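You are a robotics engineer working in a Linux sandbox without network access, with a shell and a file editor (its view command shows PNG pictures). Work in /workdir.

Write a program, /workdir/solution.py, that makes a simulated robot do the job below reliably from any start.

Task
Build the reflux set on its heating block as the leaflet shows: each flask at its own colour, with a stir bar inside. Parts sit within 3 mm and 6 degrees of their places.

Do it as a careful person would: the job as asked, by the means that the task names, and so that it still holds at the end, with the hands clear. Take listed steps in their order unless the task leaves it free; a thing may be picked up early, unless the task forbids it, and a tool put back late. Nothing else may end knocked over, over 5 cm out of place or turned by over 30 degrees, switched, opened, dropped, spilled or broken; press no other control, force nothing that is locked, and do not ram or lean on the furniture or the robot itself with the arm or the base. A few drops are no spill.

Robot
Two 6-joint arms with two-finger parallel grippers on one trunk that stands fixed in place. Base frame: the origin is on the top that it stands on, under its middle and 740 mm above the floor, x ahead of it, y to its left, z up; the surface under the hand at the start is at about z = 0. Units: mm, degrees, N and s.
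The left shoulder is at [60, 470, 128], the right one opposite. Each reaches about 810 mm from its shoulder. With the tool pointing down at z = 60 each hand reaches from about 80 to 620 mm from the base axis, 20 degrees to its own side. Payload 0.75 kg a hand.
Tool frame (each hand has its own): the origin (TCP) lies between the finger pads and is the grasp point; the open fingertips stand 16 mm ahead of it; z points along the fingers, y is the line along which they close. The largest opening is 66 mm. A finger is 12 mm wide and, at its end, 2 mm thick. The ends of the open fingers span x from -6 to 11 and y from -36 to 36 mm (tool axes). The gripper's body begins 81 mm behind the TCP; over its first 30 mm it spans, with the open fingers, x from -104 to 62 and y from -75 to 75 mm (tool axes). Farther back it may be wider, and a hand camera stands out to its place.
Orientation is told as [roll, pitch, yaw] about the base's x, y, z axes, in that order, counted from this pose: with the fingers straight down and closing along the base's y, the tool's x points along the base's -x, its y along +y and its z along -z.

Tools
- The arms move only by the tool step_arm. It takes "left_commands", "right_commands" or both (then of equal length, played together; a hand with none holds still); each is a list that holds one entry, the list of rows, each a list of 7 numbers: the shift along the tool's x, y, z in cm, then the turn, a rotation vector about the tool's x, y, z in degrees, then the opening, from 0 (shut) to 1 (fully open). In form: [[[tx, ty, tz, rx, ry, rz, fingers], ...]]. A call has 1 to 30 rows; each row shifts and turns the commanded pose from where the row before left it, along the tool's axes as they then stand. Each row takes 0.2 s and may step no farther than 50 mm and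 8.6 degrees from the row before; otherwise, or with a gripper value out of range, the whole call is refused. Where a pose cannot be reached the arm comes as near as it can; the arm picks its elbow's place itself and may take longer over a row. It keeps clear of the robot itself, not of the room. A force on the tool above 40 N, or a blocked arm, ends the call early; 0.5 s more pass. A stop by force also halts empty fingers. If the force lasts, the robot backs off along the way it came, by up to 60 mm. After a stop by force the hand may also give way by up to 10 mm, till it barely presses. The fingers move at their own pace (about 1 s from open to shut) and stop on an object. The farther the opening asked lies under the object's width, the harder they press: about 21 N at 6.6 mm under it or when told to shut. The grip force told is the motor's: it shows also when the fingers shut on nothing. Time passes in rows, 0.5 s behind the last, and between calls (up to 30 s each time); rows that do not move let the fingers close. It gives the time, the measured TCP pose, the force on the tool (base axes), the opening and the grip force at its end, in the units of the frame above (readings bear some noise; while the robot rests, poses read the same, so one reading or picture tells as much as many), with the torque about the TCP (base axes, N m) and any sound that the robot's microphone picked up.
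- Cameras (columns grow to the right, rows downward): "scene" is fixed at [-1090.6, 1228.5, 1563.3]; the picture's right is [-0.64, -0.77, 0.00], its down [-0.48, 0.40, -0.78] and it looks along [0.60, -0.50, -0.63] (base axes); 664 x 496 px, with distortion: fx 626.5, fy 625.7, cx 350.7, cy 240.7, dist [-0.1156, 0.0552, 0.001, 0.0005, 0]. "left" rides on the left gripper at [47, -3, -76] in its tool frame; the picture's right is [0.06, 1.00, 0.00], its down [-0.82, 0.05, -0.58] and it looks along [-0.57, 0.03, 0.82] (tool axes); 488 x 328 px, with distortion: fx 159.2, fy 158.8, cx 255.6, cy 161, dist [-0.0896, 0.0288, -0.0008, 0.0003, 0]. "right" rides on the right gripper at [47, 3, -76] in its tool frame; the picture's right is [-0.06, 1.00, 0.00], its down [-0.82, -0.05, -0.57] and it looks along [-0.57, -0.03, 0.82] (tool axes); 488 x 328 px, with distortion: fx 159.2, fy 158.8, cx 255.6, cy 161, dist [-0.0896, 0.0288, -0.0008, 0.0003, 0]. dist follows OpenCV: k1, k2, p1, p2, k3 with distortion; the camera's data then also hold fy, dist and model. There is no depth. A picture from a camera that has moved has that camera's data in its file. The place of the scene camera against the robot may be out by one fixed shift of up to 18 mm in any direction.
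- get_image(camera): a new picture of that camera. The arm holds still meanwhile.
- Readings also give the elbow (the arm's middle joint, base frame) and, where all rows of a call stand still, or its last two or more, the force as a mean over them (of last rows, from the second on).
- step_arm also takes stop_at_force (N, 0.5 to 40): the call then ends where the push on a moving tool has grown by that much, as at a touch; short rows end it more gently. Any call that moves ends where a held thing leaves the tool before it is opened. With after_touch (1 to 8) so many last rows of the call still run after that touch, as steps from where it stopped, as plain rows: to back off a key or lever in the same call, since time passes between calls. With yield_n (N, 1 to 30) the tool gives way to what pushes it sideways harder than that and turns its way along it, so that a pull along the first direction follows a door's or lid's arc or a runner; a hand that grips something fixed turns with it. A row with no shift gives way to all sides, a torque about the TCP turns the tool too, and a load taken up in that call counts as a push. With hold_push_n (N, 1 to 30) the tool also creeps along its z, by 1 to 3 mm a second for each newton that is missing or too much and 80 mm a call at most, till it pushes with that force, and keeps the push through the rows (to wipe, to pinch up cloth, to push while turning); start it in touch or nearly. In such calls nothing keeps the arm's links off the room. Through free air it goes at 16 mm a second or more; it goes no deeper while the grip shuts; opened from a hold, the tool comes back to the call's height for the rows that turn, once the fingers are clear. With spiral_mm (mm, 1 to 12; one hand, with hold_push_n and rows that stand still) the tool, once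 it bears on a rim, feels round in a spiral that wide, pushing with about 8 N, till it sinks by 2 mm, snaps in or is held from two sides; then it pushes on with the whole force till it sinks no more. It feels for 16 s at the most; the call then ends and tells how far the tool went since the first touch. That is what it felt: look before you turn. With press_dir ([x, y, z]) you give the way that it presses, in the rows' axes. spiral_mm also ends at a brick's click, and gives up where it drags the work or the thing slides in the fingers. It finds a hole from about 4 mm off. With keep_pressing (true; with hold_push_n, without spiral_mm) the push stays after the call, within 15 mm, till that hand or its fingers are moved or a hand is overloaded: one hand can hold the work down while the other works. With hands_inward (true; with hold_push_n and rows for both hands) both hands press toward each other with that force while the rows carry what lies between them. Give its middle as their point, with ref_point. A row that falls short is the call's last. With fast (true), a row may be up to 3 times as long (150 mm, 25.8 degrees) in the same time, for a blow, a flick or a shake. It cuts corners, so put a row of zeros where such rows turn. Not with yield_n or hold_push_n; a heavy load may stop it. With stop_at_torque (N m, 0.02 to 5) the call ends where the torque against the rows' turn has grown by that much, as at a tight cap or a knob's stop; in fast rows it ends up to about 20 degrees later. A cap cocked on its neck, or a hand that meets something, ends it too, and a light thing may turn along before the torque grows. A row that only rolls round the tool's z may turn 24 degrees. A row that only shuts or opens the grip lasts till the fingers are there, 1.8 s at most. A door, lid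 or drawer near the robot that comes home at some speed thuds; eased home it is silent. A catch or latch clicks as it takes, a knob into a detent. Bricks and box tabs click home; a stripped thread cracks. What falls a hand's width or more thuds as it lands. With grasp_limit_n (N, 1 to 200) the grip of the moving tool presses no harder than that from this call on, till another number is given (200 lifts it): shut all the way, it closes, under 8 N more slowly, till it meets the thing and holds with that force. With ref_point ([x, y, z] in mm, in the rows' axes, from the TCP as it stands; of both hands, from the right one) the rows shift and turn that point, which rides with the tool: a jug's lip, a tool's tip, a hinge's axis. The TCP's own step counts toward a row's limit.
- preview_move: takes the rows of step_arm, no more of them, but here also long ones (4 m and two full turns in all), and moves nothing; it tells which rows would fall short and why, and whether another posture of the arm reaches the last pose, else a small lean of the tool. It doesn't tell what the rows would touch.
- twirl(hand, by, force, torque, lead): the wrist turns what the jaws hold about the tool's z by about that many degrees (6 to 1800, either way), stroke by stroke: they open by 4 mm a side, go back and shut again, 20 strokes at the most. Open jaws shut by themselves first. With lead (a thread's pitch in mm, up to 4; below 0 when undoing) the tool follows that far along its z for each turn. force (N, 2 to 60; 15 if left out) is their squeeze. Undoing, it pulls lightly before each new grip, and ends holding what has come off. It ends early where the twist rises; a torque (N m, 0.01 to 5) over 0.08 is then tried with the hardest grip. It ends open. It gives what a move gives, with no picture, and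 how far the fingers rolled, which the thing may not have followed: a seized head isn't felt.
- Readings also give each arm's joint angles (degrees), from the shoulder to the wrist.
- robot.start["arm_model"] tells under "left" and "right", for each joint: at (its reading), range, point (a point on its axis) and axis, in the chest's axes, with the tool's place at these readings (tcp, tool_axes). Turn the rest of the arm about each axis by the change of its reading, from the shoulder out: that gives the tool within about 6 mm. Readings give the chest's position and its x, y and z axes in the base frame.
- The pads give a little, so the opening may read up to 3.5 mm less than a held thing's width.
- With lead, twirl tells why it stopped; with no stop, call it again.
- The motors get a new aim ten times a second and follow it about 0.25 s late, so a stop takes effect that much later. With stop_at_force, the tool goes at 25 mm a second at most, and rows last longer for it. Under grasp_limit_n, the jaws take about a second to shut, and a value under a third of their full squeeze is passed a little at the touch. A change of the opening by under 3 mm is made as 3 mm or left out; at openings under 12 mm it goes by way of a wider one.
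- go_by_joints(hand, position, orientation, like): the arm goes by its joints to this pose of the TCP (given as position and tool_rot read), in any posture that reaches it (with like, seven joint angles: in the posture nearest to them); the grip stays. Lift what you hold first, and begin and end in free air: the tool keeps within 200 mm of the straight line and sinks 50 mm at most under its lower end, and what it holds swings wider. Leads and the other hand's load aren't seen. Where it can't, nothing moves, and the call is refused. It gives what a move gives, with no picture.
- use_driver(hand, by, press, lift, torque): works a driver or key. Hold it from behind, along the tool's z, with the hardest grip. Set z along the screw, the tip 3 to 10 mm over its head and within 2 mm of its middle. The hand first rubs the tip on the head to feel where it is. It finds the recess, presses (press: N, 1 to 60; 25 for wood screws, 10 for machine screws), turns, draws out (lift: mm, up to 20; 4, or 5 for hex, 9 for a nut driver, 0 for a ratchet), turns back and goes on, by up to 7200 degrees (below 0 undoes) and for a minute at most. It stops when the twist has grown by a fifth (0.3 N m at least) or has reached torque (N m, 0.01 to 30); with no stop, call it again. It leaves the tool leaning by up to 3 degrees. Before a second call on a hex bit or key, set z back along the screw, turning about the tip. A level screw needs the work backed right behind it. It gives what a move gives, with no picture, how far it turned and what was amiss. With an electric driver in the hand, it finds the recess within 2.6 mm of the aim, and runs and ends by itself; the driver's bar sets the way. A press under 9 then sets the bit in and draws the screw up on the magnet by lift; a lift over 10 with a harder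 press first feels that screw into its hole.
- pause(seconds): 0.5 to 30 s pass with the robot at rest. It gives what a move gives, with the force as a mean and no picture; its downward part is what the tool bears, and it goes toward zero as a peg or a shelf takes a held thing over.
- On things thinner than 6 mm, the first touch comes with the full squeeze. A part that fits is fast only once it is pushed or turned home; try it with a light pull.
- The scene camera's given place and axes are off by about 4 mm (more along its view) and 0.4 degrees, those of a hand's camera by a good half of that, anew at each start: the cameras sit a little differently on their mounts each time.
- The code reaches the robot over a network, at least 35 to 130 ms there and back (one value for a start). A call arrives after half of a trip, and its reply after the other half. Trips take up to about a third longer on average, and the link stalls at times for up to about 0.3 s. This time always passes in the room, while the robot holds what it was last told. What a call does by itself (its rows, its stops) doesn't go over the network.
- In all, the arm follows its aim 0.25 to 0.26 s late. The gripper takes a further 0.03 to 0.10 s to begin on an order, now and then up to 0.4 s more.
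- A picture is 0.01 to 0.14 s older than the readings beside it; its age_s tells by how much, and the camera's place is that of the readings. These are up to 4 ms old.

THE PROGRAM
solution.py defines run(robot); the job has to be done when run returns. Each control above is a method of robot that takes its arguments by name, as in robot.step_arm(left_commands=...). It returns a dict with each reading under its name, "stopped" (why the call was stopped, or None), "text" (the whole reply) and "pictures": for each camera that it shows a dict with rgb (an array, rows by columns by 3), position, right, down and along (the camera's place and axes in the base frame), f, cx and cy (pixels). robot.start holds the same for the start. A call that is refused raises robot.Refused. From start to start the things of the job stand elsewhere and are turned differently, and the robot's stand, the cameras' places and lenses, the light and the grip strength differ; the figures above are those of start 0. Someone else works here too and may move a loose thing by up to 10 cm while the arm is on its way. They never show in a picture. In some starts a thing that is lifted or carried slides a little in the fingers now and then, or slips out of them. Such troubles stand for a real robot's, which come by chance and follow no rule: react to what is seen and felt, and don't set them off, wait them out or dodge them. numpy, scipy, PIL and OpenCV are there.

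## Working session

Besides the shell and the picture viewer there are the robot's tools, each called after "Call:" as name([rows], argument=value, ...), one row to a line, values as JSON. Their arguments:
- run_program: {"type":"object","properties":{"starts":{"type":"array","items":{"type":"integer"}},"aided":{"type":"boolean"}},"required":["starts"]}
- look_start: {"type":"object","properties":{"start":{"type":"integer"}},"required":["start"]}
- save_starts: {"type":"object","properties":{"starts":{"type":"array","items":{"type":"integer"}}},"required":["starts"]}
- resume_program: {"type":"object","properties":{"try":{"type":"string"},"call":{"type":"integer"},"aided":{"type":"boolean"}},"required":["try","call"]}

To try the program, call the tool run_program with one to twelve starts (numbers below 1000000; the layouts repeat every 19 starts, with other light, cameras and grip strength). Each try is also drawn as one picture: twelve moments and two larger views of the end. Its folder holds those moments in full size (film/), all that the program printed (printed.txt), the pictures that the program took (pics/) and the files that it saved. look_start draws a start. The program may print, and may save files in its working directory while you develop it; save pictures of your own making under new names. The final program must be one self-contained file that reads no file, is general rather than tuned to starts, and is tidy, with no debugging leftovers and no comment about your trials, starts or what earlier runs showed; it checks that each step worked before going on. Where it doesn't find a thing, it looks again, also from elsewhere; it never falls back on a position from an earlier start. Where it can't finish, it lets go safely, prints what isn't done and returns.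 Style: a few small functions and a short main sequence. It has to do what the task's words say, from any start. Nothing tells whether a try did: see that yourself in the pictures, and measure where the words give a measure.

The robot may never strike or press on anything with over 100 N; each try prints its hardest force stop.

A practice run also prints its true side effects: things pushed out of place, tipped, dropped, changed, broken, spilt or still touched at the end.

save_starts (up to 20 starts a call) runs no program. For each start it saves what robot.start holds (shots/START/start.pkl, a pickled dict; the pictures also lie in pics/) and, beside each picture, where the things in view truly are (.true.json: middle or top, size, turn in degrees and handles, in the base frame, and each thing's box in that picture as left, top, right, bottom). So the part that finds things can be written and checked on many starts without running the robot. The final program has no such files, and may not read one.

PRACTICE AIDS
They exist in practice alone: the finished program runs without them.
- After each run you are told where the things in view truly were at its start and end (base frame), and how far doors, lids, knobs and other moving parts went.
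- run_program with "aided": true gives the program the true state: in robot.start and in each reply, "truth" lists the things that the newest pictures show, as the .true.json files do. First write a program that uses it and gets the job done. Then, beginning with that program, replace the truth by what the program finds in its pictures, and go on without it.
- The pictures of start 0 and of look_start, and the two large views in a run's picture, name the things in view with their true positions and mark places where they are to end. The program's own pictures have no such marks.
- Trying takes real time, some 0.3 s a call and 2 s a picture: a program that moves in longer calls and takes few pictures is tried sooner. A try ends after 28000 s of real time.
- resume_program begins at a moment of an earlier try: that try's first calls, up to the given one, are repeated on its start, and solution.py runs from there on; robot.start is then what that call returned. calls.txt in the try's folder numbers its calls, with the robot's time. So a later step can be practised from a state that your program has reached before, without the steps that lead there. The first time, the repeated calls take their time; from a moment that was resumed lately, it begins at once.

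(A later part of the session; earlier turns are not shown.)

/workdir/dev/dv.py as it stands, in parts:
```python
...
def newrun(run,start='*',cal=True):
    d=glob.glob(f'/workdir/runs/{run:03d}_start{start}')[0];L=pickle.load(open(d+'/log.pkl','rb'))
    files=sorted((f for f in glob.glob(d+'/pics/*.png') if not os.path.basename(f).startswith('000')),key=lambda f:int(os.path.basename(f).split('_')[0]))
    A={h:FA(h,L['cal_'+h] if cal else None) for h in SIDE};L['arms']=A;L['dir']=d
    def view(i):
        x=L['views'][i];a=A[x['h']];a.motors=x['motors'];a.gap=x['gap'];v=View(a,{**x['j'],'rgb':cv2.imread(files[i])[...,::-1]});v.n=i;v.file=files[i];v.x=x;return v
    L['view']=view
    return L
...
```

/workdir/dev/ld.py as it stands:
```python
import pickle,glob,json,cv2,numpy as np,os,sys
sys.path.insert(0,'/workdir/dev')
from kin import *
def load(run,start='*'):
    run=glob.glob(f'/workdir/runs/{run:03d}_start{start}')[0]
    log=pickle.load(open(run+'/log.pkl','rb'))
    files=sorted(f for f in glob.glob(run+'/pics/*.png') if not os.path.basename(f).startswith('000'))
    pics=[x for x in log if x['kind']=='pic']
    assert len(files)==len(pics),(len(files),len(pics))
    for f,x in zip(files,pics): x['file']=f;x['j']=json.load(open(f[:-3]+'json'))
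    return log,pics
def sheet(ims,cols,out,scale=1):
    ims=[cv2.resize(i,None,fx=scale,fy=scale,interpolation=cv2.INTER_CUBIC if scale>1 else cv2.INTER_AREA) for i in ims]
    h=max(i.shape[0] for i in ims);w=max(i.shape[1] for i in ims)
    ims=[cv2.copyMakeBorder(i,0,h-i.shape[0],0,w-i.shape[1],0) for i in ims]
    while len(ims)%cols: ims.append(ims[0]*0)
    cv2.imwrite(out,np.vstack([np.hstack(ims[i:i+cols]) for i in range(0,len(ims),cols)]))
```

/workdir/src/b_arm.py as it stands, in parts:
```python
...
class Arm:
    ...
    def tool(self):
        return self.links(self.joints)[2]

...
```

```bash
cd /workdir/dev; cat > t.py <<'EOF'
from dv import *
for s,v0,n in((246,150,26),(240,0,0)):
    L=newrun(18,s)
    if not n:
        k=[i for i,x in enumerate(L['views']) if x['load']=='condenser'];print(k);v0=k[-12];n=22
    t0=L['views'][v0]['t'];h=[x['h'] for x in L['views'][v0-3:v0+1] if x['load']][-1];a=L['arms'][h];print(s,h);prev=None
    for m in [m for m in L['moves'] if m[1]>t0 and m[0]==h][:n]:
        a.motors=m[4];print('%.1f n%d'%(m[1],m[2]),a.tool[:3,3].round(1),'dq',(m[4]-prev)[:3] if prev is not None else m[4].round(),'read-aim',(m[4]-m[3]),m[6]);prev=m[4]
EOF
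python3 t.py
```

```text
246 right
797.6 n2 [257.5 130.  198.2] dq [ 65.  33.  59.  29.  54. -51.] read-aim [ 0.41  2.25  0.52 -0.53 -0.07  0.36] [7.9, 16.5, 2.2]
799.0 n2 [257.2 129.5 198.1] dq [ 0.02 -0.09  0.13] read-aim [ 0.43  2.16  0.68 -0.24 -0.45 -0.23] [8.2, 16.7, 0.9]
800.5 n2 [257.1 129.2 197.8] dq [-0.04 -0.02  0.09] read-aim [ 0.4   2.11  0.16 -0.55  0.36  0.4 ] [5.3, 12.4, 1.5]
801.9 n2 [257.7 128.8 188.5] dq [-0.07 -0.02  1.84] read-aim [ 0.33  0.88  0.89 -0.23 -0.31 -0.08] [2.4, 7.3, 3.0]
803.3 n2 [257.4 129.4 185.7] dq [0.03 0.13 0.35] read-aim [ 0.36  0.9   0.2  -0.38  0.24  0.26] [-1.9, -2.3, 0.7]
804.7 n2 [257.2 129.2 182.9] dq [-0.04  0.04  0.47] read-aim [ 0.33  0.89  0.22 -0.25  0.34  0.01] [1.5, 3.2, 2.9]
806.1 n2 [258.2 129.  180.7] dq [-0.06  0.02  0.39] read-aim [ 0.27  0.85  0.17 -0.4   0.31  0.18] [1.0, 4.2, 3.8]
807.6 n2 [258.2 128.7 178.7] dq [-0.07  0.07  0.26] read-aim [ 0.21  0.87  0.09 -0.26  0.52 -0.  ] [0.9, 3.3, 3.6]
809.0 n2 [258.  128.6 176.9] dq [0.02 0.   0.34] read-aim [ 0.23  0.83  0.13 -0.28  0.51  0.03] [1.0, 3.5, 4.1]
810.4 n2 [258.5 128.8 176.5] dq [ 0.   -0.03  0.17] read-aim [ 0.23  0.76  0.03 -0.39  0.46  0.26] [0.5, 1.9, 3.9]
811.5 n1 [257.5 128.3 177.2] dq [-0.03  0.06 -0.34] read-aim [ 0.1   1.22  0.7  -0.32  0.52  0.  ] [-5.3, -9.9, -4.5]
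813.5 n4 [258.6 129.1 205.5] dq [ 0.07  0.02 -5.58] read-aim [-0.28  2.46  0.88 -0.24  0.34 -0.43] [0.0, -2.9, -5.8]
816.6 n2 [257.8 128.6 193. ] dq [-0.03 -0.11  2.61] read-aim [-0.17  2.18  0.4  -0.36  0.04 -0.1 ] [7.3, 15.2, 2.7]
818.1 n2 [257.1 128.8 197.6] dq [ 0.04 -0.04 -0.79] read-aim [-0.13  2.16  0.83 -0.51  0.32 -0.13] [-2.1, -3.0, -6.3]
819.5 n2 [257.3 128.6 188.4] dq [-0.   -0.05  1.9 ] read-aim [-0.13  0.9   0.76 -0.18 -0.14  0.04] [3.5, 7.1, 2.6]
820.9 n2 [257.8 128.2 187.3] dq [-0.01  0.06 -0.04] read-aim [-0.14  0.96  0.74 -0.16  0.1   0.07] [-3.4, -7.6, -1.8]
822.4 n2 [258.  128.6 184.5] dq [0.03 0.03 0.53] read-aim [-0.1   0.88  0.21 -0.76  0.4   0.63] [2.4, 3.9, 3.9]
823.8 n2 [258.5 128.8 182.7] dq [ 0.01 -0.02  0.44] read-aim [-0.09  0.81  0.21 -0.86  0.24  0.76] [2.8, 3.4, 3.9]
825.2 n2 [258.6 129.1 182.3] dq [-0.03  0.06  0.03] read-aim [-0.11  0.83 -0.05 -0.8   0.42  0.66] [1.6, 2.5, 3.6]
826.2 n1 [258.1 128.8 181.7] dq [0.02 0.01 0.05] read-aim [ 0.15  1.18  0.83 -0.32  0.06 -0.01] [-2.1, -3.3, -1.2]
828.0 n3 [257.2 128.3 202. ] dq [ 0.06 -0.18 -3.69] read-aim [ 0.19  2.07  1.35 -0.45  0.   -0.2 ] [3.6, 8.1, -3.0]
831.2 n2 [257.7 129.4 198.8] dq [-0.07  0.05  0.76] read-aim [-0.28  0.5   0.65 -0.2   0.08 -0.05] [0.6, 2.1, 4.7]
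832.6 n2 [257.6 129.9 195.5] dq [0.06 0.1  0.46] read-aim [-0.22  0.57  0.37 -0.57  0.23  0.38] [0.4, 1.4, 2.9]
834.0 n2 [257.7 129.8 190.3] dq [-0.04  0.08  0.85] read-aim [-0.25  0.61  0.51 -0.56  0.12  0.44] [1.2, 1.7, 3.5]
835.5 n2 [257.3 129.8 188.4] dq [0.06 0.03 0.27] read-aim [-0.19  0.61  0.45 -0.85  0.22  0.67] [2.2, 3.2, 3.8]
836.9 n2 [257.3 130.  183.1] dq [0.01 0.03 1.02] read-aim [-0.17  0.53  0.42 -0.86  0.17  0.62] [0.3, 2.5, 3.7]
[147, 148, 149, 150, 152, 153, 155, 156, 158, 159, 161, 162, 164, 165, 172, 173, 174, 175, 177, 178, 185, 186, 187, 188, 190, 191]
240 right
941.6 n3 [ 392.9 -168.8  203.3] dq [ 60.  21.  78. -43.  95. 102.] read-aim [ 0.12  0.5   1.14  0.02 -1.11  0.56] [-1.7, 0.2, -5.5]
944.6 n10 [308.5 110.6 232.2] dq [ 17.38  25.2  -49.53] read-aim [-0.16 -0.31  0.37 -0.08 -0.3  -0.34] [-4.3, -19.6, -7.1]
946.8 n5 [312.6 108.2 294.1] dq [ -6.57 -11.43   8.12] read-aim [ 0.12  1.16 -0.29  0.04 -0.09 -0.25] [6.8, 20.9, 7.4]
949.1 n6 [312.8 107.6 229.7] dq [-8.23 -5.03 21.3 ] read-aim [ 0.33  1.46 -0.86 -0.37  0.35 -0.2 ] [8.1, 17.5, 3.7]
950.5 n1 [312.2 105.6 272.2] dq [  0.04   1.06 -10.01] read-aim [ 0.31 -0.29  0.48 -0.12 -0.33 -0.4 ] [-9.4, -16.2, -8.4]
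952.9 n7 [313.  106.7 233.7] dq [10.53  1.54  5.27] read-aim [-0.42 -0.5  -0.14  0.18 -0.4  -0.99] [1.3, 1.3, 3.3]
960.0 n2 [313.5 108.7 206.9] dq [ 0.24 -0.58  6.78] read-aim [-0.32  0.88  0.22 -0.08 -0.24 -0.68] [5.8, 16.6, 2.3]
961.5 n2 [313.9 108.7 207.7] dq [ 0.04  0.03 -0.11] read-aim [-0.28  0.91  0.1  -0.37  0.17 -0.29] [2.0, 7.9, -0.7]
962.9 n2 [313.3 110.7 209.2] dq [-0.   -0.09  0.09] read-aim [-0.28  0.8  -0.57 -0.01  0.34 -0.77] [4.0, 10.2, 0.8]
964.3 n2 [312.4 110.7 199.7] dq [ 0.   -0.04  1.81] read-aim [-0.28  0.74 -0.22  0.21 -0.19 -0.8 ] [3.3, 13.6, 3.0]
965.8 n2 [312.9 110.4 194.1] dq [-0.02 -0.03  1.21] read-aim [-0.29 -0.54 -0.11 -0.01 -0.29 -0.66] [1.1, 2.5, 3.7]
967.2 n2 [312.8 110.7 188.6] dq [0.03 0.18 0.75] read-aim [-0.26 -0.45 -0.27 -0.04 -0.15 -0.59] [0.7, 2.0, 3.9]
968.6 n2 [312.9 110.7 183.6] dq [-0.01  0.11  0.75] read-aim [-0.27 -0.46 -0.39  0.05 -0.06 -0.71] [1.6, 1.8, 3.2]
970.0 n2 [312.8 110.6 177.8] dq [-0.01  0.1   0.94] read-aim [-0.28 -0.47 -0.19 -0.   -0.22 -0.61] [1.6, 1.4, 4.2]
971.5 n2 [313.2 111.7 176.5] dq [0.   0.03 0.43] read-aim [-0.27 -0.6  -0.61 -0.06 -0.22 -0.9 ] [1.7, 1.8, 7.0]
972.5 n1 [313.3 111.9 176.7] dq [ 0.02  0.01 -0.01] read-aim [-0.09  0.28  0.52 -0.22 -0.43 -0.35] [-1.0, -3.7, -1.2]
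974.1 n1 [313.7 112.  177.3] dq [-0.02 -0.   -0.06] read-aim [-0.11  0.27  0.46 -0.31 -0.44 -0.4 ] [-1.4, -3.7, -2.0]
976.1 n5 [290.   90.6 209.4] dq [ 2.06 -6.78  5.13] read-aim [-0.38  0.93 -0.22 -0.04 -0.28 -0.62] [4.6, 13.9, 1.9]
982.8 n2 [262.6  63.5 275. ] dq [ 2.66 -7.41 -0.97] read-aim [-0.34  0.26  1.56 -0.62 -0.51  0.4 ] [0.8, 2.5, -3.4]
985.2 n7 [303.6  76.4 269.1] dq [-14.22   9.75 -19.29] read-aim [ 0.34 -0.93  1.32 -0.45 -0.7  -0.  ] [-7.5, -14.6, -7.7]
988.0 n8 [329.5  90.  238.3] dq [-12.93  19.66 -22.18] read-aim [-0.03  0.39 -1.07 -0.08  0.54  0.5 ] [-12.9, -14.8, -5.6]
991.6 n10 [ 424.3 -237.1  183.4] dq [-30.48 -18.65  36.94] read-aim [-0.21  1.85 -1.6   0.68  0.16 -0.49] [14.1, 5.3, 1.8]
```

```bash
cd /workdir && wc -l src/*.py && cat build.sh final.sh
```

```text
  100 src/a_core.py
  122 src/b_arm.py
  238 src/c_view.py
  169 src/d_parts.py
  156 src/e_plan.py
  121 src/f_find.py
  127 src/g_job.py
   60 src/h_hands.py
  261 src/i_moves.py
   96 src/j_main.py
 1450 total
#!/bin/sh
cd /workdir; cat src/[a-z]_*.py > dev/sol.py
#!/bin/sh
cd /workdir; cat src/[a-z]_*.py | grep -v '#D$' > dev/final.py; python3 -c "import ast;ast.parse(open('/workdir/dev/final.py').read())"; wc -l dev/final.py
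```

```bash
cd /workdir && cat src/a_core.py src/b_arm.py
```

```text
"""Builds the reflux set on its heating block, using the two hand cameras.

Lengths are in mm and angles in degrees. A pose is a 4 x 4 matrix; most functions also take stacks of them.
"""
from collections import Counter, namedtuple
from contextlib import suppress
from copy import copy
from itertools import product

import cv2
import numpy as np
from numpy.linalg import inv, norm
from scipy.ndimage import maximum_filter
from scipy.spatial.transform import Rotation

X, Y, Z = np.eye(3)


def trace(*a): pass  #D
LOG = dict(views=[], moves=[], notes=[])  #D
class Failed(Exception):
    """A step did not work; the text says what went wrong."""


# ---------------------------------------------------------------- poses

def pose(place=(0, 0, 0), turn=(0, 0, 0)):
    place, turn = np.broadcast_arrays(np.array(place, float), np.array(turn, float))
    out = np.tile(np.eye(4), (*place.shape[:-1], 1, 1))
    out[..., :3, :3] = Rotation.from_rotvec(np.radians(turn).reshape(-1, 3)).as_matrix().reshape(*place.shape, 3)
    out[..., :3, 3] = place
    return out


def shift(axis, length):
    return pose(np.multiply.outer(length, axis))


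def spin(axis, angle):
    return pose(turn=np.multiply.outer(angle, axis))


def carry(frame, points):
    return points @ frame[..., :3, :3].swapaxes(-1, -2) + frame[..., None, :3, 3]


def at(frame, point):
    return frame[..., :3, :3] @ point + frame[..., :3, 3]


def turn_of(frame):
    return Rotation.from_matrix(frame[:3, :3]).as_rotvec(degrees=True)


def unit(vectors):
    return vectors / (norm(vectors, axis=-1, keepdims=True) + 1e-9)


def tilt_of(frame):
    return np.degrees(np.arccos(np.clip(frame[..., 2, 2], -1, 1)))


# ---------------------------------------------------------------- kinematics

DOWN = spin(Y, 180)
UPPER_ARM, FOREARM = np.hypot(60, 300), 300
TOOL = pose((199.5, 0, 0), (0, 90, 0))
JOINT_LOW, JOINT_HIGH = np.array([[-170, -98, 20, -165, 16, -169], [170, 66, 150, 165, 121, 169]])


def leaning(heading, lean):
    """The fingers point down and lean toward the heading, with the camera on their underside."""
    return spin(Z, heading) @ spin(Y, -lean) @ DOWN


def shoulder(side):
    return np.array([60, 470 * side, 127.9])


def links(side, joints):
    """Poses of the upper arm, the forearm and the tool."""
    q = np.moveaxis(joints, -1, 0)
    upper = pose(shoulder(side)) @ spin(Z, -side * q[0]) @ spin(Y, q[1])
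    fore = upper @ pose((60, 0, 300)) @ spin(Y, q[2] - 90) @ spin(X, -side * q[3])
    return upper, fore, fore @ shift(X, FOREARM) @ spin(Y, q[4]) @ spin(X, -side * q[5]) @ TOOL


def solve(side, tool):
    """Joint angles for a tool pose, with the elbow up."""
    wrist = tool @ inv(TOOL)
    x, y, z = np.moveaxis(wrist[..., :3, 3] - shoulder(side), -1, 0)
    span = np.clip(np.sqrt(x * x + y * y + z * z), 10, UPPER_ARM + FOREARM - 0.01)
    heading, rise = np.degrees(np.arctan2(y, x)), np.degrees(np.arctan2(z, np.hypot(x, y)))
    upper = rise + np.degrees(np.arccos((span ** 2 + UPPER_ARM ** 2 - FOREARM ** 2) / (2 * span * UPPER_ARM)))
    fore = rise - np.degrees(np.arccos((span ** 2 + FOREARM ** 2 - UPPER_ARM ** 2) / (2 * span * FOREARM)))
    m = spin(Y, fore) @ spin(Z, -heading) @ wrist
    roll, bend, twist = np.degrees([np.arctan2(m[..., 1, 0], -m[..., 2, 0]), np.arccos(np.clip(m[..., 0, 0], -1, 1)),
                                    np.arctan2(m[..., 0, 1], m[..., 0, 2])])
    lift = np.degrees(np.arctan2(300, 60)) - upper
    return np.stack([-side * heading, lift, 90 - lift - fore, -side * roll, bend, -side * twist], -1)


# ---------------------------------------------------------------- moving an arm

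OPEN, SHUT = 66, 3.5
FRICTION = np.array([0.25, 0.58, 0.45, 0.14, 0.12, 0.28])  # how far each joint trails its aim while it turns
ARM_ERRORS = [0.5, 0.5, 0.5, 3, 2, 3] + [3, 3, 3, 0.15, 0.15, 0.15] + [5, 5, 1.5, 0.3, 0.3]  # usual sizes, see Arm.adopt


class Arm:
    """Keeps track of one arm's commanded and true joints and steers it through its friction."""

    def __init__(self, robot, name, side):
        self.robot, self.name, self.side = robot, name, side
        self.adopt(np.zeros(len(ARM_ERRORS)))
        self.sag, self.sense, self.bias = np.array([0, 1.0, 0.6, 0, 0, 0]), np.zeros(6), np.zeros(3)
        self.opening, self.load, self.hold, self.grip = OPEN, None, None, None  # grip: the load's pose in the tool frame
        self.read(robot.start)
        self.bias = robot.start["pictures"][name]["position"] - at(self.tool, (47, -2.8 * side, -75.7))
        place = np.add(robot.start[name + "_position"], 15 * Z)
        self.aim = solve(side, pose(place) @ DOWN)
        self.read(robot.go_by_joints(hand=name, position=place.tolist(), orientation=[0, 0, 0]))

    def adopt(self, errors):
        """Takes on the errors of the joint readings, of the camera's place and of the arm's own place."""
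        self.offset, self.mount = errors[:6], pose(errors[6:9], errors[9:12])
        self.base = pose(shoulder(self.side) + errors[12:15], (*errors[15:], 0)) @ pose(-shoulder(self.side))

    def links(self, joints):
        return [self.base @ link for link in links(self.side, joints)]

    def solve(self, tool):
        return solve(self.side, inv(self.base) @ tool)

    def read(self, reply):
        turn = Rotation.from_euler("xyz", reply[self.name + "_tool_rot"], degrees=True).as_rotvec(degrees=True)
        self.motors = solve(self.side, pose(reply[self.name + "_position"] + self.bias, turn) @ DOWN)
        self.gap = reply[self.name + "_finger_gap"]

    @property
    def joints(self):
        return self.motors + self.offset

    @property
    def tool(self):
        return self.links(self.joints)[2]

    def send(self, aims, rest=2):
        """Runs through commanded joint angles, one a row, and rests for some rows."""
        aims = [*aims, *rest * aims[-1:]]
        for first in range(0, len(aims), 30):
            tools = links(self.side, np.array([self.aim, *aims[first:first + 30]]))[2]
            rows = [[*(step[:3, 3] / 10).round(6).tolist(), *turn_of(step).round(6).tolist(), float(self.opening / OPEN)]
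                    for step in inv(tools[:-1]) @ tools[1:]]
            reply = self.robot.step_arm(**{self.name + "_commands": [rows]})
            self.read(reply)
            self.aim = aims[first + len(rows) - 1]
            if "measured one" in reply["text"] or np.abs(self.aim - self.motors)[:3].max() > 5:
                self.aim, self.sense = self.motors, np.zeros(6)
            if reply["stopped"]:
                raise Failed(f"the {self.name} arm was stopped: {reply['stopped']}")

    def lead(self, change):
        """How far the aim has to be ahead of each joint for a change of their angles."""
        self.sense = np.where(np.abs(change) > 0.04, np.sign(change), self.sense)
        return self.sense * FRICTION

    def follow(self, path, pace=40):
        """Moves through true joint angles, at most pace mm a row, and learns how far the joints sag."""
        aims, before = [self.aim], self.joints
        for start, goal in zip([before, *path], path):
            aim = goal - self.offset + self.lead(goal - start) - self.sag
            tools = links(self.side, np.linspace(aims[-1], aim, 13))[2]
            rows = 12 * max(max(norm(step[:3, 3]), 5.5 * norm(turn_of(step))) for step in inv(tools[:-1]) @ tools[1:]) / pace
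            aims += list(np.linspace(aims[-1], aim, int(rows) + 2)[1:])
        self.send(aims[1:])
        turned = (self.joints - before) * self.sense > 0.3
        self.sag += turned * np.repeat((0.7, 0.25), 3) * (self.joints - path[-1]).clip(-0.6, 0.6)

    def slide(self, tool, pace=15):
        """Moves the tool along a straight line."""
        way = inv(self.tool) @ tool
        shares = np.linspace(0, 1, int(norm(way[:3, 3]) / pace) + 2)[1:, None]
        self.follow(self.solve(self.tool @ pose(shares * way[:3, 3], shares * turn_of(way))), pace)

    def nudge(self, change):
        """Turns the joints a little farther than they are aimed."""
        aim = self.aim - self.sense * FRICTION + change
        self.send(list(np.linspace(self.aim, aim + self.lead(change), 3)[1:]))

    def close_in(self, tool, point, way, halts):
        """Brings a point of the hand along a way toward its place in a tool pose, halting so many mm short of it.

        The wrist, which has the least friction, takes up the errors across the way.
        """
        for halt in halts:
            error = at(tool, point) - at(self.tool, point)
            wanted = 0.7 * error + (0.3 * error @ way - halt) * way
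            moves = np.array([10 * (self.solve(shift(way, 1) @ self.tool) - self.joints),
                              (0, 0, 0, 1, 0, -np.cos(np.radians(self.joints[4]))), (0, 0, 0, 0, 1, 0)])
            slopes = 100 * (at(self.links(self.joints + moves / 100)[2], point) - at(self.tool, point))
            self.nudge(np.linalg.solve(slopes @ slopes.T + 0.2 * np.eye(3), slopes @ wanted) @ moves)
            trace("close", halt, at(self.tool, point) - at(tool, point) + halt * way)  #D

    def lower(self, depth, push):
        """Goes straight down by depth, or until what it touches holds it back by push mm, and stops pressing."""
        top, sent, lag = self.tool[2, 3], 0, 0
        while lag < push and sent < depth:
            step = min(push + 1.5 - lag, depth - sent, 8)
            self.nudge(self.solve(shift(Z, -step) @ self.tool) - self.joints)
            sent += step
            lag = sent - (top - self.tool[2, 3])
            trace("lower", sent, at(self.tool, self.grip[:3, 3]))  #D
        self.sense = np.zeros(6)
        self.send([self.motors - self.sag], 1)

    def fingers(self, opening):
        self.opening = min(opening, OPEN)
        self.send([self.aim])

    def look(self):
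        return View(self, self.robot.get_image(camera=self.name)["pictures"][self.name])
```

```bash
cd /workdir && cat src/c_view.py src/d_parts.py
```

```text
# ---------------------------------------------------------------- pictures and fitting shapes to them

FINGER = np.array([(10, 1, 10), (14, 30, -30), (28, 24, -50), (-5, 40, -62), (-50, 28, -78), (-30, 10, -44), (-3, 1, 15)])


class View:
    """A hand camera's picture, scaled so that its usual grey is (1, 1, 1), with the fingers masked."""

    def __init__(self, arm, picture):
        self.arm, self.motors = arm, arm.motors
        self.centre, self.focus = np.array([picture["cx"], picture["cy"]]) - 0.5, np.array([picture["f"], picture["fy"]])
        self.distortion = picture["dist"]
        axes = Rotation.from_matrix(np.transpose([picture[name] for name in ("right", "down", "along")]))
        self.on_tool = inv(links(arm.side, arm.motors)[2]) @ pose(picture["position"], axes.as_rotvec(degrees=True))
        self.correct()
        rgb = cv2.GaussianBlur(np.float32(picture["rgb"]), (0, 0), 0.7) + 1
        self.clear = self.beside_fingers(rgb.max(2))
        free = rgb[self.clear > 0]
        self.rgb = rgb / (np.median(free / free.mean(1, keepdims=True), axis=0) * np.median(free.mean(1)))

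    def beside_fingers(self, level):
        """A mask of what lies outside the fingers' outlines and the dark patches that join them."""
        outlines = np.zeros(level.shape, np.uint8)
        for side in (1, -1):
            cv2.fillPoly(outlines, [np.int32(self.from_hand().project((FINGER + self.arm.gap / 2 * Y) * (1, side, 1)))], 1)
        dark = cv2.morphologyEx(np.uint8(level < 0.36 * np.percentile(level, 80)), cv2.MORPH_OPEN, np.ones((5, 5)))
        patches = cv2.connectedComponents(dark | outlines)[1]
        return cv2.erode(np.uint8(~np.isin(patches, patches[outlines > 0])), np.ones((3, 3)))

    def correct(self):
        self.tool = self.arm.links(self.motors + self.arm.offset)[2]
        self.camera = self.tool @ self.arm.mount @ self.on_tool

    def moved(self, change):
        other = copy(self)
        other.camera = change @ self.camera
        return other

    def from_hand(self):
        """The same picture with the camera placed in the tool's frame, for what the hand holds."""
        return self.moved(inv(self.tool))

    def project(self, points):
        local = (points - self.camera[:3, 3]) @ self.camera[:3, :3]
        x, y = np.moveaxis(local[..., :2] / np.maximum(local[..., 2:], 0.3 * norm(local, axis=-1, keepdims=True)), -1, 0)
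        k1, k2, p1, p2, k3 = self.distortion
        r = x * x + y * y
        scale = 1 + r * (k1 + r * (k2 + r * k3)) + 2 * (p1 * y + p2 * x)
        pixels = np.stack([x * scale + p2 * r, y * scale + p1 * r], -1) * self.focus + self.centre
        return np.where(local[..., 2:] > 0.35 * norm(local, axis=-1, keepdims=True), pixels, -1000)

    def sample(self, pixels):
        """Colours at a grid of pixels, and whether the room is seen there."""
        pixels = np.float32(pixels)
        if not pixels.size:
            return np.ones((*pixels.shape[:2], 3)), np.zeros(pixels.shape[:2], bool)
        return (cv2.remap(self.rgb, pixels, None, cv2.INTER_LINEAR, borderMode=cv2.BORDER_REPLICATE),
                cv2.remap(self.clear, pixels, None, cv2.INTER_NEAREST) > 0)

    def hidden(self, points, solids, beyond=0.5):
        sights = unit(self.camera[:3, 3] - points)[:, None] * (beyond + np.linspace(0, 11, 16)[:, None] ** 2)
        return distance(solids, points[:, None] + sights).min(1) < 0


def is_colour(tint):
    return np.abs(tint).max(1) > 0.5


def match(view, shape, frame, reach, solids=()):
    """Looks across each edge of the shape that no solid hides for the picture's edge, up to reach pixels away.

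    An edge is a point, its direction, the way outward and a tint: how its inside differs in colour from its
    outside, or zero if that isn't known. Gives the points, the pixels found, the normals and weights.
    """
    points, along, outward, tint = shape.edges(at(inv(frame), view.camera[:3, 3]))
    pixels, ahead, beside = view.project(carry(frame, np.array([points, points + along / 9, points + outward / 9])))
    normals = unit(ahead - pixels)[:, ::-1] * (1, -1)
    normals *= np.where(((beside - pixels) * normals).sum(1, keepdims=True) < 0, -1, 1)
    steps = np.arange(-reach - 1, reach + 1.1, 0.5)
    colour, clear = view.sample(pixels[:, None] + normals[:, None] * steps[:, None])
    fall = (colour[:, :-2] - colour[:, 2:]) * (clear[:, :-2] & clear[:, 2:])[..., None]
    slope = np.where(tint.any(1)[:, None], np.einsum("nsc,nc->ns", fall, unit(tint)), norm(fall, axis=2))
    middle, steps = slope[:, 1:-1], steps[2:-2]
    peaks = middle * ((middle >= slope[:, :-2]) & (middle >= slope[:, 2:]) & (slope[:, :-2] * slope[:, 2:] > 0))
    best, each = (np.sqrt(peaks.clip(0)) * np.exp(-0.5 * (steps / reach) ** 2)).argmax(1), np.arange(len(points))
    before, peak, after = (slope[each, best + k] for k in range(3))
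    found = steps[best] + 0.25 * (before - after) / np.minimum(before - 2 * peak + after, -1e-6)
    weights = (peaks[each, best] / np.where(is_colour(tint), 0.05, 0.15)).clip(0, 1)
    seen = clear[:, np.abs(np.arange(clear.shape[1]) - clear.shape[1] // 2) <= 3].all(1)
    seen &= ~view.hidden(carry(frame, points), solids)
    weights[weights < 0.2] = 0
    return points[seen], (pixels + normals * found[:, None])[seen], normals[seen], weights[seen]


def misses(view, frame, matches):
    points, pixels, normals, _ = matches
    return ((view.project(carry(frame, points)) - pixels) * normals).sum(1)


def descend(errors, values, weights, slack, scale):
    """Robust least squares in which each value is expected to be zero within its slack."""
    for _ in range(3):
        now = errors(values)
        slopes = np.array([(errors(values + step) - now) / 0.01 for step in 0.01 * np.eye(len(values))])
        weighted = slopes * weights / (1 + (now / scale) ** 2)
        information = weighted @ slopes.T + np.diag(1 / np.square(slack))
        values = values - np.linalg.solve(information, weighted @ now + values / np.square(slack))
    return values


def fit(shape, frame, views, slack, solids=(), axes=None, reaches=(5, 3, 2, 2)):
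    """Moves a shape's pose until its edges lie on those of the views.

    slack says how far it may shift along and turn about the axes (by default the base's, through its middle).
    Gives the pose and the share of its edges that were found there.
    """
    axes = pose(at(frame, shape.middle)) if axes is None else axes
    values, solids = np.zeros(6), [solid for solid in solids if distance([solid], frame[:3, 3]) < 149]

    def placed(v):
        return axes @ pose(v[:3], v[3:]) @ inv(axes) @ frame

    for reach in reaches:
        found = [match(view, shape, placed(values), reach, solids) for view in views]
        weights = np.concatenate([m[3] for m in found])

        def errors(v):
            there = placed(v)
            return np.concatenate([misses(view, there, m) for view, m in zip(views, found)])

        values = descend(errors, values, weights, slack, reach / 4)
    hits = (np.abs(errors(values)) < 0.8) & (weights > 0)
    return placed(values), hits.sum() / max(len(hits), 40)


# ---------------------------------------------------------------- the heating block

TINTS = {"red": (2, -1, -1), "blue": (-1, 0, 1), "green": (-1, 2, -1), "yellow": (1, 1, -2), "pink": (3, -3, 0),
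         "bright": (0.1, 0.1, 0.1), "dark": (-0.1, -0.1, -0.1), "plain": (0, 0, 0), "": (0, 0, 0)}
BLOCK_TOP, WELL_FLOOR = 62, 46
WELLS = {"red": 68, "blue": 0, "green": -68}
PROBE_HOLE = -120


class Block:
    """The block's edges. Its origin is on the table under the middle well; x points away from the labels."""

    middle = np.array([0, 0, BLOCK_TOP])

    def __init__(self):
        self.rows = []
        angles = np.radians(np.arange(0, 360, 15))
        for colour, y in WELLS.items():
            self.outline([(21.9 * np.cos(a), y + 21.9 * np.sin(a), BLOCK_TOP) for a in angles])
            self.outline([(x, y + 15.85 * side, BLOCK_TOP) for x, side in ((-38.6, -1), (-26.3, -1), (-26.3, 1), (-38.6, 1))],
                         colour, closed=False, pitch=3)
        self.outline([(37.85 * a, y, BLOCK_TOP) for a, y in ((-1, -101.5), (1, -101.5), (1, 108.1), (-1, 108.1))], closed=False)
        self.outline([(37.85 * a, y, 58) for a, y in ((-1, -104), (-1, -137.2), (1, -137.2), (1, -104))], closed=False)
        self.outline([(60 * a, y, 32.3) for a, y in ((-1, -147), (1, -147), (1, 123), (-1, 123))])
        for low, high in ((-101, -85), (-51, -17), (17, 51), (85, 108)):
            self.outline([(-37.85, high, BLOCK_TOP), (-37.85, low, BLOCK_TOP)], closed=False)
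        self.rows = np.array(self.rows).swapaxes(0, 1)

    def outline(self, corners, tint="", closed=True, pitch=7):
        corners = np.array(corners + corners[:closed], float)
        for a, b in zip(corners, corners[1:]):
            count = int(norm(b - a) / pitch) + 1
            self.rows += [(a + (b - a) * (k + 0.5) / count, unit(b - a), np.cross(unit(b - a), Z), TINTS[tint])
                          for k in range(count)]

    def edges(self, eye):
        points = self.rows[0]
        on_the_way = points + (eye - points) * ((BLOCK_TOP - 4 - points[:, 2:]) / (eye[2] - points[:, 2:]))
        hidden = (points[:, 2] < 40) & (np.abs(on_the_way[:, :2] - (0, -14)) < (40, 125)).all(1)
        return self.rows[:, ~hidden]


BLOCK = Block()
BLOCK_BULK = [((-60, -147, 0), (60, 123, 33)), ((-38, -138, 0), (38, 109, 62)), ((-12, -169, 0), (12, 145, 2)),
              ((-5, -162, 0), (5, 138, 6)), ((-76, -128, 0), (-60, -102, 30))]


def showing(rgb, look):
    """How strongly pixels show a look: a brightness, or a hue that is 0 for grey and for other hues."""
    level = rgb.mean(-1)
    if look in ("bright", "dark"):
        return np.log(level.clip(0.3, 2.2)) * (1 if look == "bright" else -1)
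    r, g, b = np.moveaxis(rgb, -1, 0) / (level + 0.15)
    if look == "pink":
        return 2 * np.minimum(r + b - 2 * g, 2 * (r - g)).clip(0, 0.25) * (np.maximum(r, b) - g < 0.45)
    return {"red": r - np.maximum(g, b) - np.abs(g - b), "green": g - np.maximum(r, b), "blue": b - np.maximum(r, g),
            "yellow": np.minimum(r, g) - b}[look].clip(0, 0.5)


def find_block(view):
    """The block's pose as one view has it, or None: first by its three labels, then by its edges."""
    x, y = np.meshgrid(np.arange(60, 480, 2.0), np.arange(-200, 320, 2.0), indexing="ij")
    colour, clear = view.sample(view.project(np.stack([x, y, np.full_like(x, BLOCK_TOP - 2)], -1)))
    marks = {name: cv2.blur(np.float32(showing(colour, name).clip(0, 0.25) * clear), (13, 7)) for name in WELLS}
    best = (0.06, None)
    for yaw in range(-30, 31, 2):
        steps = {name: np.int32(np.rint(-(spin(Z, yaw) @ [-33, well, 0, 0])[:2] / 2)) for name, well in WELLS.items()}
        score = np.min([np.roll(marks[name], steps[name], (0, 1)) for name in WELLS], axis=0)
        score = cv2.blur(score, (5, 3))
        if score.max() > best[0]:
            best = (score.max(), pose((x.flat[score.argmax()], y.flat[score.argmax()], 0), yaw * Z))
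    if best[1] is None:
        return None
    frame, share = fit(BLOCK, best[1], [view], (20, 20, 15, 4, 4, 4), reaches=(7, 6, 4, 3, 2, 2))
    return frame if share > 0.55 else None


def calibrate(arms, sightings):
    """Finds the joint offsets and camera places with which all (view, pose) sightings show one upright block."""
    first = sightings[0][1]
    guess = pose(first[:3, 3] * (1, 1, 0), turn_of(first) * Z)
    slack = [50, 50, 10] + 2 * ARM_ERRORS
    views, values = [view for view, _ in sightings], np.zeros(len(slack))
    found = [match(view, BLOCK, frame, 2) for view, frame in sightings]

    def adopt(v):
        for arm, own in zip(arms, np.split(v[3:], 2)):
            arm.adopt(own)
        for view in views:
            view.correct()
        return pose((v[0], v[1], 0)) @ guess @ spin(Z, v[2])

    def errors(v):
        block = adopt(v)
        return np.concatenate([misses(view, block, m) for view, m in zip(views, found)])

    for scale in (20, 3, 0.7, 0.4):
        values = descend(errors, values, np.concatenate([m[3] for m in found]) / 2, slack, scale)
        if scale < 1:
            found = [match(view, BLOCK, adopt(values), 2) for view in views]
    return adopt(values)


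# ---------------------------------------------------------------- the parts

Stance = namedtuple("Stance", "tilt foot look z sure")
Hold = namedtuple("Hold", "cost width bite tool")


class Kind:
    """A kind of round part, with its z axis up as it stands when built in.

    profile: from the foot round the outside, as (z, radius, look of the stretch that begins there); a stretch
        whose look is "" gives no dependable edge
    bulk: drums (from z, to z, radius) that hold it
    stances: ways it can rest, the steadiest first, as (tilt, height of its foot, look and z of the spot that shows it,
        share of its edges that has to be found for it to count as seen)
    holds: ways to grip it
    """

    def __init__(self, name, profile, bulk, stances, holds):
        self.name, self.bulk, self.stances = name, bulk, [Stance(*stance) for stance in stances]
        self.sure = min(stance.sure for stance in self.stances)
        self.holds = sorted(holds, key=lambda hold: hold.cost)
        self.width = self.holds[0].width
        self.balls = np.array([(0, 0, z, min(r, (high - low) / 2 + 3)) for low, high, r in bulk
                               for z in np.linspace(low + min(r, (high - low) / 2), high - min(r, (high - low) / 2), 4)])
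        self.corners = np.array([row[:2] for row in profile], float)
        self.looks = [row[2] for row in profile[:-1]]
        self.length = self.corners[:, 0].max()
        self.middle = self.length / 2 * Z

    def radius(self, z):
        outside = self.corners[:self.corners[:, 0].argmax() + 1]
        return np.interp(z, outside[:, 0], outside[:, 1], left=0, right=0)

    def edges(self, eye):
        """The outline and the rings that are seen from the eye."""
        rows, runs = [], unit(np.diff(self.corners, axis=0))
        far, bearing = np.hypot(eye[0], eye[1]) + 1e-6, np.arctan2(eye[1], eye[0])
        tints = np.array([TINTS[look] for look in self.looks], float)

        def add(z, r, angle, along, outward, tint):
            out = np.stack([np.cos(angle), np.sin(angle), 0 * angle], -1)
            along = np.cross(Z, out) if along is None else along[0] * Z + along[1] * out
            rows.append(np.array([z[:, None] * Z + r[:, None] * out, along, outward[0] * Z + outward[1] * out, tint + 0 * out]))

        for k, (dz, dr) in enumerate(runs):
            count = int(norm(self.corners[k + 1] - self.corners[k]) / 2.5) + 1
            z, r = np.linspace(self.corners[k], self.corners[k + 1], 2 * count + 1)[1::2].T
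            grazing = (r + dr * (eye[2] - z) / max(dz, 1e-6)) / far
            if self.looks[k] and dz > 0.1 and np.abs(grazing).max() < 0.95:
                for side in (1, -1):
                    add(z, r, bearing + side * np.arccos(grazing), (dz, dr), (-dr, dz), tints[k])
        for k in range(1, len(runs)):
            z, r = self.corners[k]
            angle = bearing + np.linspace(0, 2 * np.pi, int(2 * r) + 4, endpoint=False)
            below, above = (dz * (far * np.cos(angle - bearing) - r) > dr * (eye[2] - z) for dz, dr in runs[k - 1:k + 1])
            marked = below & above & (tints[k - 1] != tints[k]).any()
            for seen, outward, tint in ((below & ~above & bool(self.looks[k - 1]), runs[k - 1], tints[k - 1]),
                                        (above & ~below & bool(self.looks[k]), -runs[k], tints[k]),
                                        (marked, runs[k - 1] + runs[k], tints[k - 1] - tints[k])):
                add(np.full(seen.sum(), z), np.full(seen.sum(), r), angle[seen], None, outward, tint)
        rows = np.concatenate(rows, axis=1)
        sight = rows[0][:, None] + unit(eye - rows[0])[:, None] * np.arange(2, 80, 2)[:, None]
        return rows[:, ~(norm(sight[..., :2], axis=-1) < self.radius(sight[..., 2]) - 0.3).any(1)]


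def holds(z, width, bite, best, extra=0):
    """Grips across a part at a height z, so far ahead of the TCP, with the fingers leaning to its axis by about best."""
    return [Hold(extra + abs(lean - best) / 30 + flip / 120, width, bite,
                 shift(Z, z) @ leaning(0, lean) @ spin(Z, flip) @ pose((-1, 0, -bite)))
            for lean in range(best % 10 + 20, 146, 10) for flip in (0, 180)]


def end_holds(z, width, radius):
    """Grips that close along a part's axis, about a height z and at a radius from the axis."""
    return [Hold(4, width, 12, shift(Z, z) @ leaning(0, 90) @ spin(Z, twist) @ pose((-1, 0, -12 - radius))) for twist in (90, 270)]


def flask(colour):
    return Kind(colour + " flask",
                [(0, 0, ""), (0, 17, ""), (5, 21, ""), (10, 21, ""), (20, 18.3, colour), (35.8, 12.7, "plain"),
                 (45.2, 9.3, "plain"), (66.5, 9.7, ""), (68, 10.6, "bright"), (68, 7.0, "dark"), (50, 6.3, "")],
                [(0, 24, 21), (24, 42, 16), (42, 68, 10)], [(0, 0, colour, 27, 0.45), (100.6, 21.9, colour, 27, 0.45)],
                holds(60, 19, 7, 40))


FLASKS = {colour: flask(colour) for colour in WELLS}
BAR = Kind("stir bar",
           [(0, 0, "plain"), (0.3, 1.55, "plain"), (1.2, 2.85, "plain"), (2.5, 3.7, "plain"), (4, 4, "plain"),
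            (21, 4, "plain"), (22.5, 3.7, "plain"), (23.8, 2.85, "plain"), (24.7, 1.55, "plain"), (25, 0, "")],
           [(0, 25, 4)], [(90, 4, "bright", 12.5, 0.62), (0, 5.5, "socket", 19, 0.42)],
           holds(17, 8, 12, 75) + holds(20, 8, 12, 65, 1.5) + end_holds(12.5, 25, 0))
THERMOMETER = Kind("thermometer",
                   [(0, 0, "plain"), (0, 1.3, "plain"), (25, 1.4, "yellow"), (25.2, 6.8, "yellow"), (49.6, 7, "yellow"),
                    (49.7, 13.6, "yellow"), (61, 14, "yellow"), (61, 12, "plain"), (61, 0, "")],
                   [(0, 25, 2), (25, 50, 7), (50, 61, 14)], [(76, 1.5, "yellow", 46, 0.38), (0, 8.5, "yellow", 50, 0.38)],
                   holds(55.5, 28, 6, 55) + holds(36, 14, 8, 90, 3) + end_holds(55.3, 11.4, 12.5))
CONDENSER = Kind("condenser",
                 [(0, 0, "plain"), (0, 6.3, "plain"), (20, 7.1, ""), (20.2, 10.7, "blue"), (27, 10.7, ""),
                  (28, 14, ""), (93, 14, ""), (98, 9.7, "plain"), (118.5, 9.8, ""), (120, 10.6, "bright"), (120, 7.0, "dark"), (102, 6.3, "")],
                 [(0, 20, 7.5), (20, 98, 14), (98, 120, 10)], [(90, 14, "blue", 23.5, 0.38), (0, 10, "dark", 120, 0.38)],
                 holds(70, 28, 4, 45) + holds(50, 28, 4, 75, 3))
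TUBE = Kind("guard tube",
            [(0, 0, "plain"), (0, 6.3, "plain"), (19, 7.1, ""), (21.7, 9.6, "pink"), (51.6, 9.6, ""),
             (55, 11, ""), (61, 3.7, "plain"), (68, 3.7, "plain"), (68, 0, "")],
            [(0, 19, 7.5), (19, 60, 11), (60, 68, 4)],
            [(90, 11, "pink", 36, 0.34), (0, 0, "pink", 36, 0.3), (45, 4.5, "pink", 36, 0.38)],
            holds(40, 22, 7, 55) + holds(50, 22, 7, 55, 1.5))


class Part:
    def __init__(self, kind, frame, share=1):
        self.kind, self.frame, self.share, self.tries = kind, frame, share, []

    @property
    def middle(self):
        return self.frame[:3, 3] + self.frame[:3, 2] * self.kind.length / 2

    @property
    def stance(self):
        return min(self.kind.stances, key=lambda stance: abs(stance.tilt - tilt_of(self.frame)))

    def solids(self):
        return [drum(self.frame, *size) for size in self.kind.bulk]


def contrast(kind, frame, views, shifts, blur):
    """How well the views show the kind's edges at a pose, for each shift of it; blur is the leeway in mm."""
    total, count = np.zeros(len(shifts)), np.zeros(len(shifts))
    for view in views:
        points, along, outward, tint = kind.edges(at(inv(frame), view.camera[:3, 3]))[:, ::2]
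        points, along, outward = carry(frame, points), along @ frame[:3, :3].T, outward @ frame[:3, :3].T
        sight = points - view.camera[:3, 3]
        across = unit(np.cross(sight, along)) * np.maximum(blur, norm(sight, axis=1, keepdims=True) / 130)
        across *= np.where((across * outward).sum(1, keepdims=True) < 0, -1, 1)
        (inner, clear), (outer, also) = (view.sample(view.project(shifts[:, None] + points + way)) for way in (-across, across))
        fall = (inner - outer) / (inner + outer + 0.4).mean(2, keepdims=True)
        strength = np.where(tint.any(1), (fall * unit(tint)).sum(2) / np.where(is_colour(tint), 0.05, 0.15), norm(fall, axis=2) / 0.4)
        total += (np.tanh(strength) * (clear & also)).sum(1)
        count += (clear & also).sum(1)
    return total / (count + 15)


def likeliest(kind, frames, shifts, views, blur):
    """The poses, each with the best of the shifts, in order of how well the views show the kind there."""
    scores = np.array([contrast(kind, frame, views, shifts, blur) for frame in frames])
    return [pose(shifts[scores[k].argmax()]) @ frames[k] for k in np.argsort(-scores.max(1))]


def best_fit(kind, frames, views, *arguments):
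    return max((fit(kind, frame, views, *arguments) for frame in frames), key=lambda pair: pair[1])


def stance_slack(frame):
    """How far a resting part's pose may be from its stance."""
    tilt = tilt_of(frame)
    return (8, 8, 2, 0.7, 0.7, 0.1) if tilt < 10 else (8, 8, 2, 1, 1, 8) if tilt > 70 else (8, 8, 4, 6, 6, 8)


def lock_on(kind, stance, spot, views, solids, within):
    """The best fitting pose of a part that rests in a stance with its spot near a point, and the share of edges found."""
    step = max(2, within / 4)
    headings = np.arange(0, 1 if stance.tilt == 0 else 180 if kind is BAR else 360, 15)
    frames = shift(Z, stance.foot) @ spin(Z, headings) @ spin(Y, stance.tilt)
    frames = pose((spot - at(frames, stance.z * Z)) * (1, 1, 0)) @ frames
    ranked = likeliest(kind, frames, combinations(*2 * [np.arange(-within, within + 0.1, step)], [0]).T, views[:4], 0.8 * step)
    second = [frame for frame in ranked if frame[:2, 2] @ ranked[0][:2, 2] < -0.3] or frames
    return best_fit(kind, (ranked[0], second[0]), views, stance_slack(frames[0]), solids)
```

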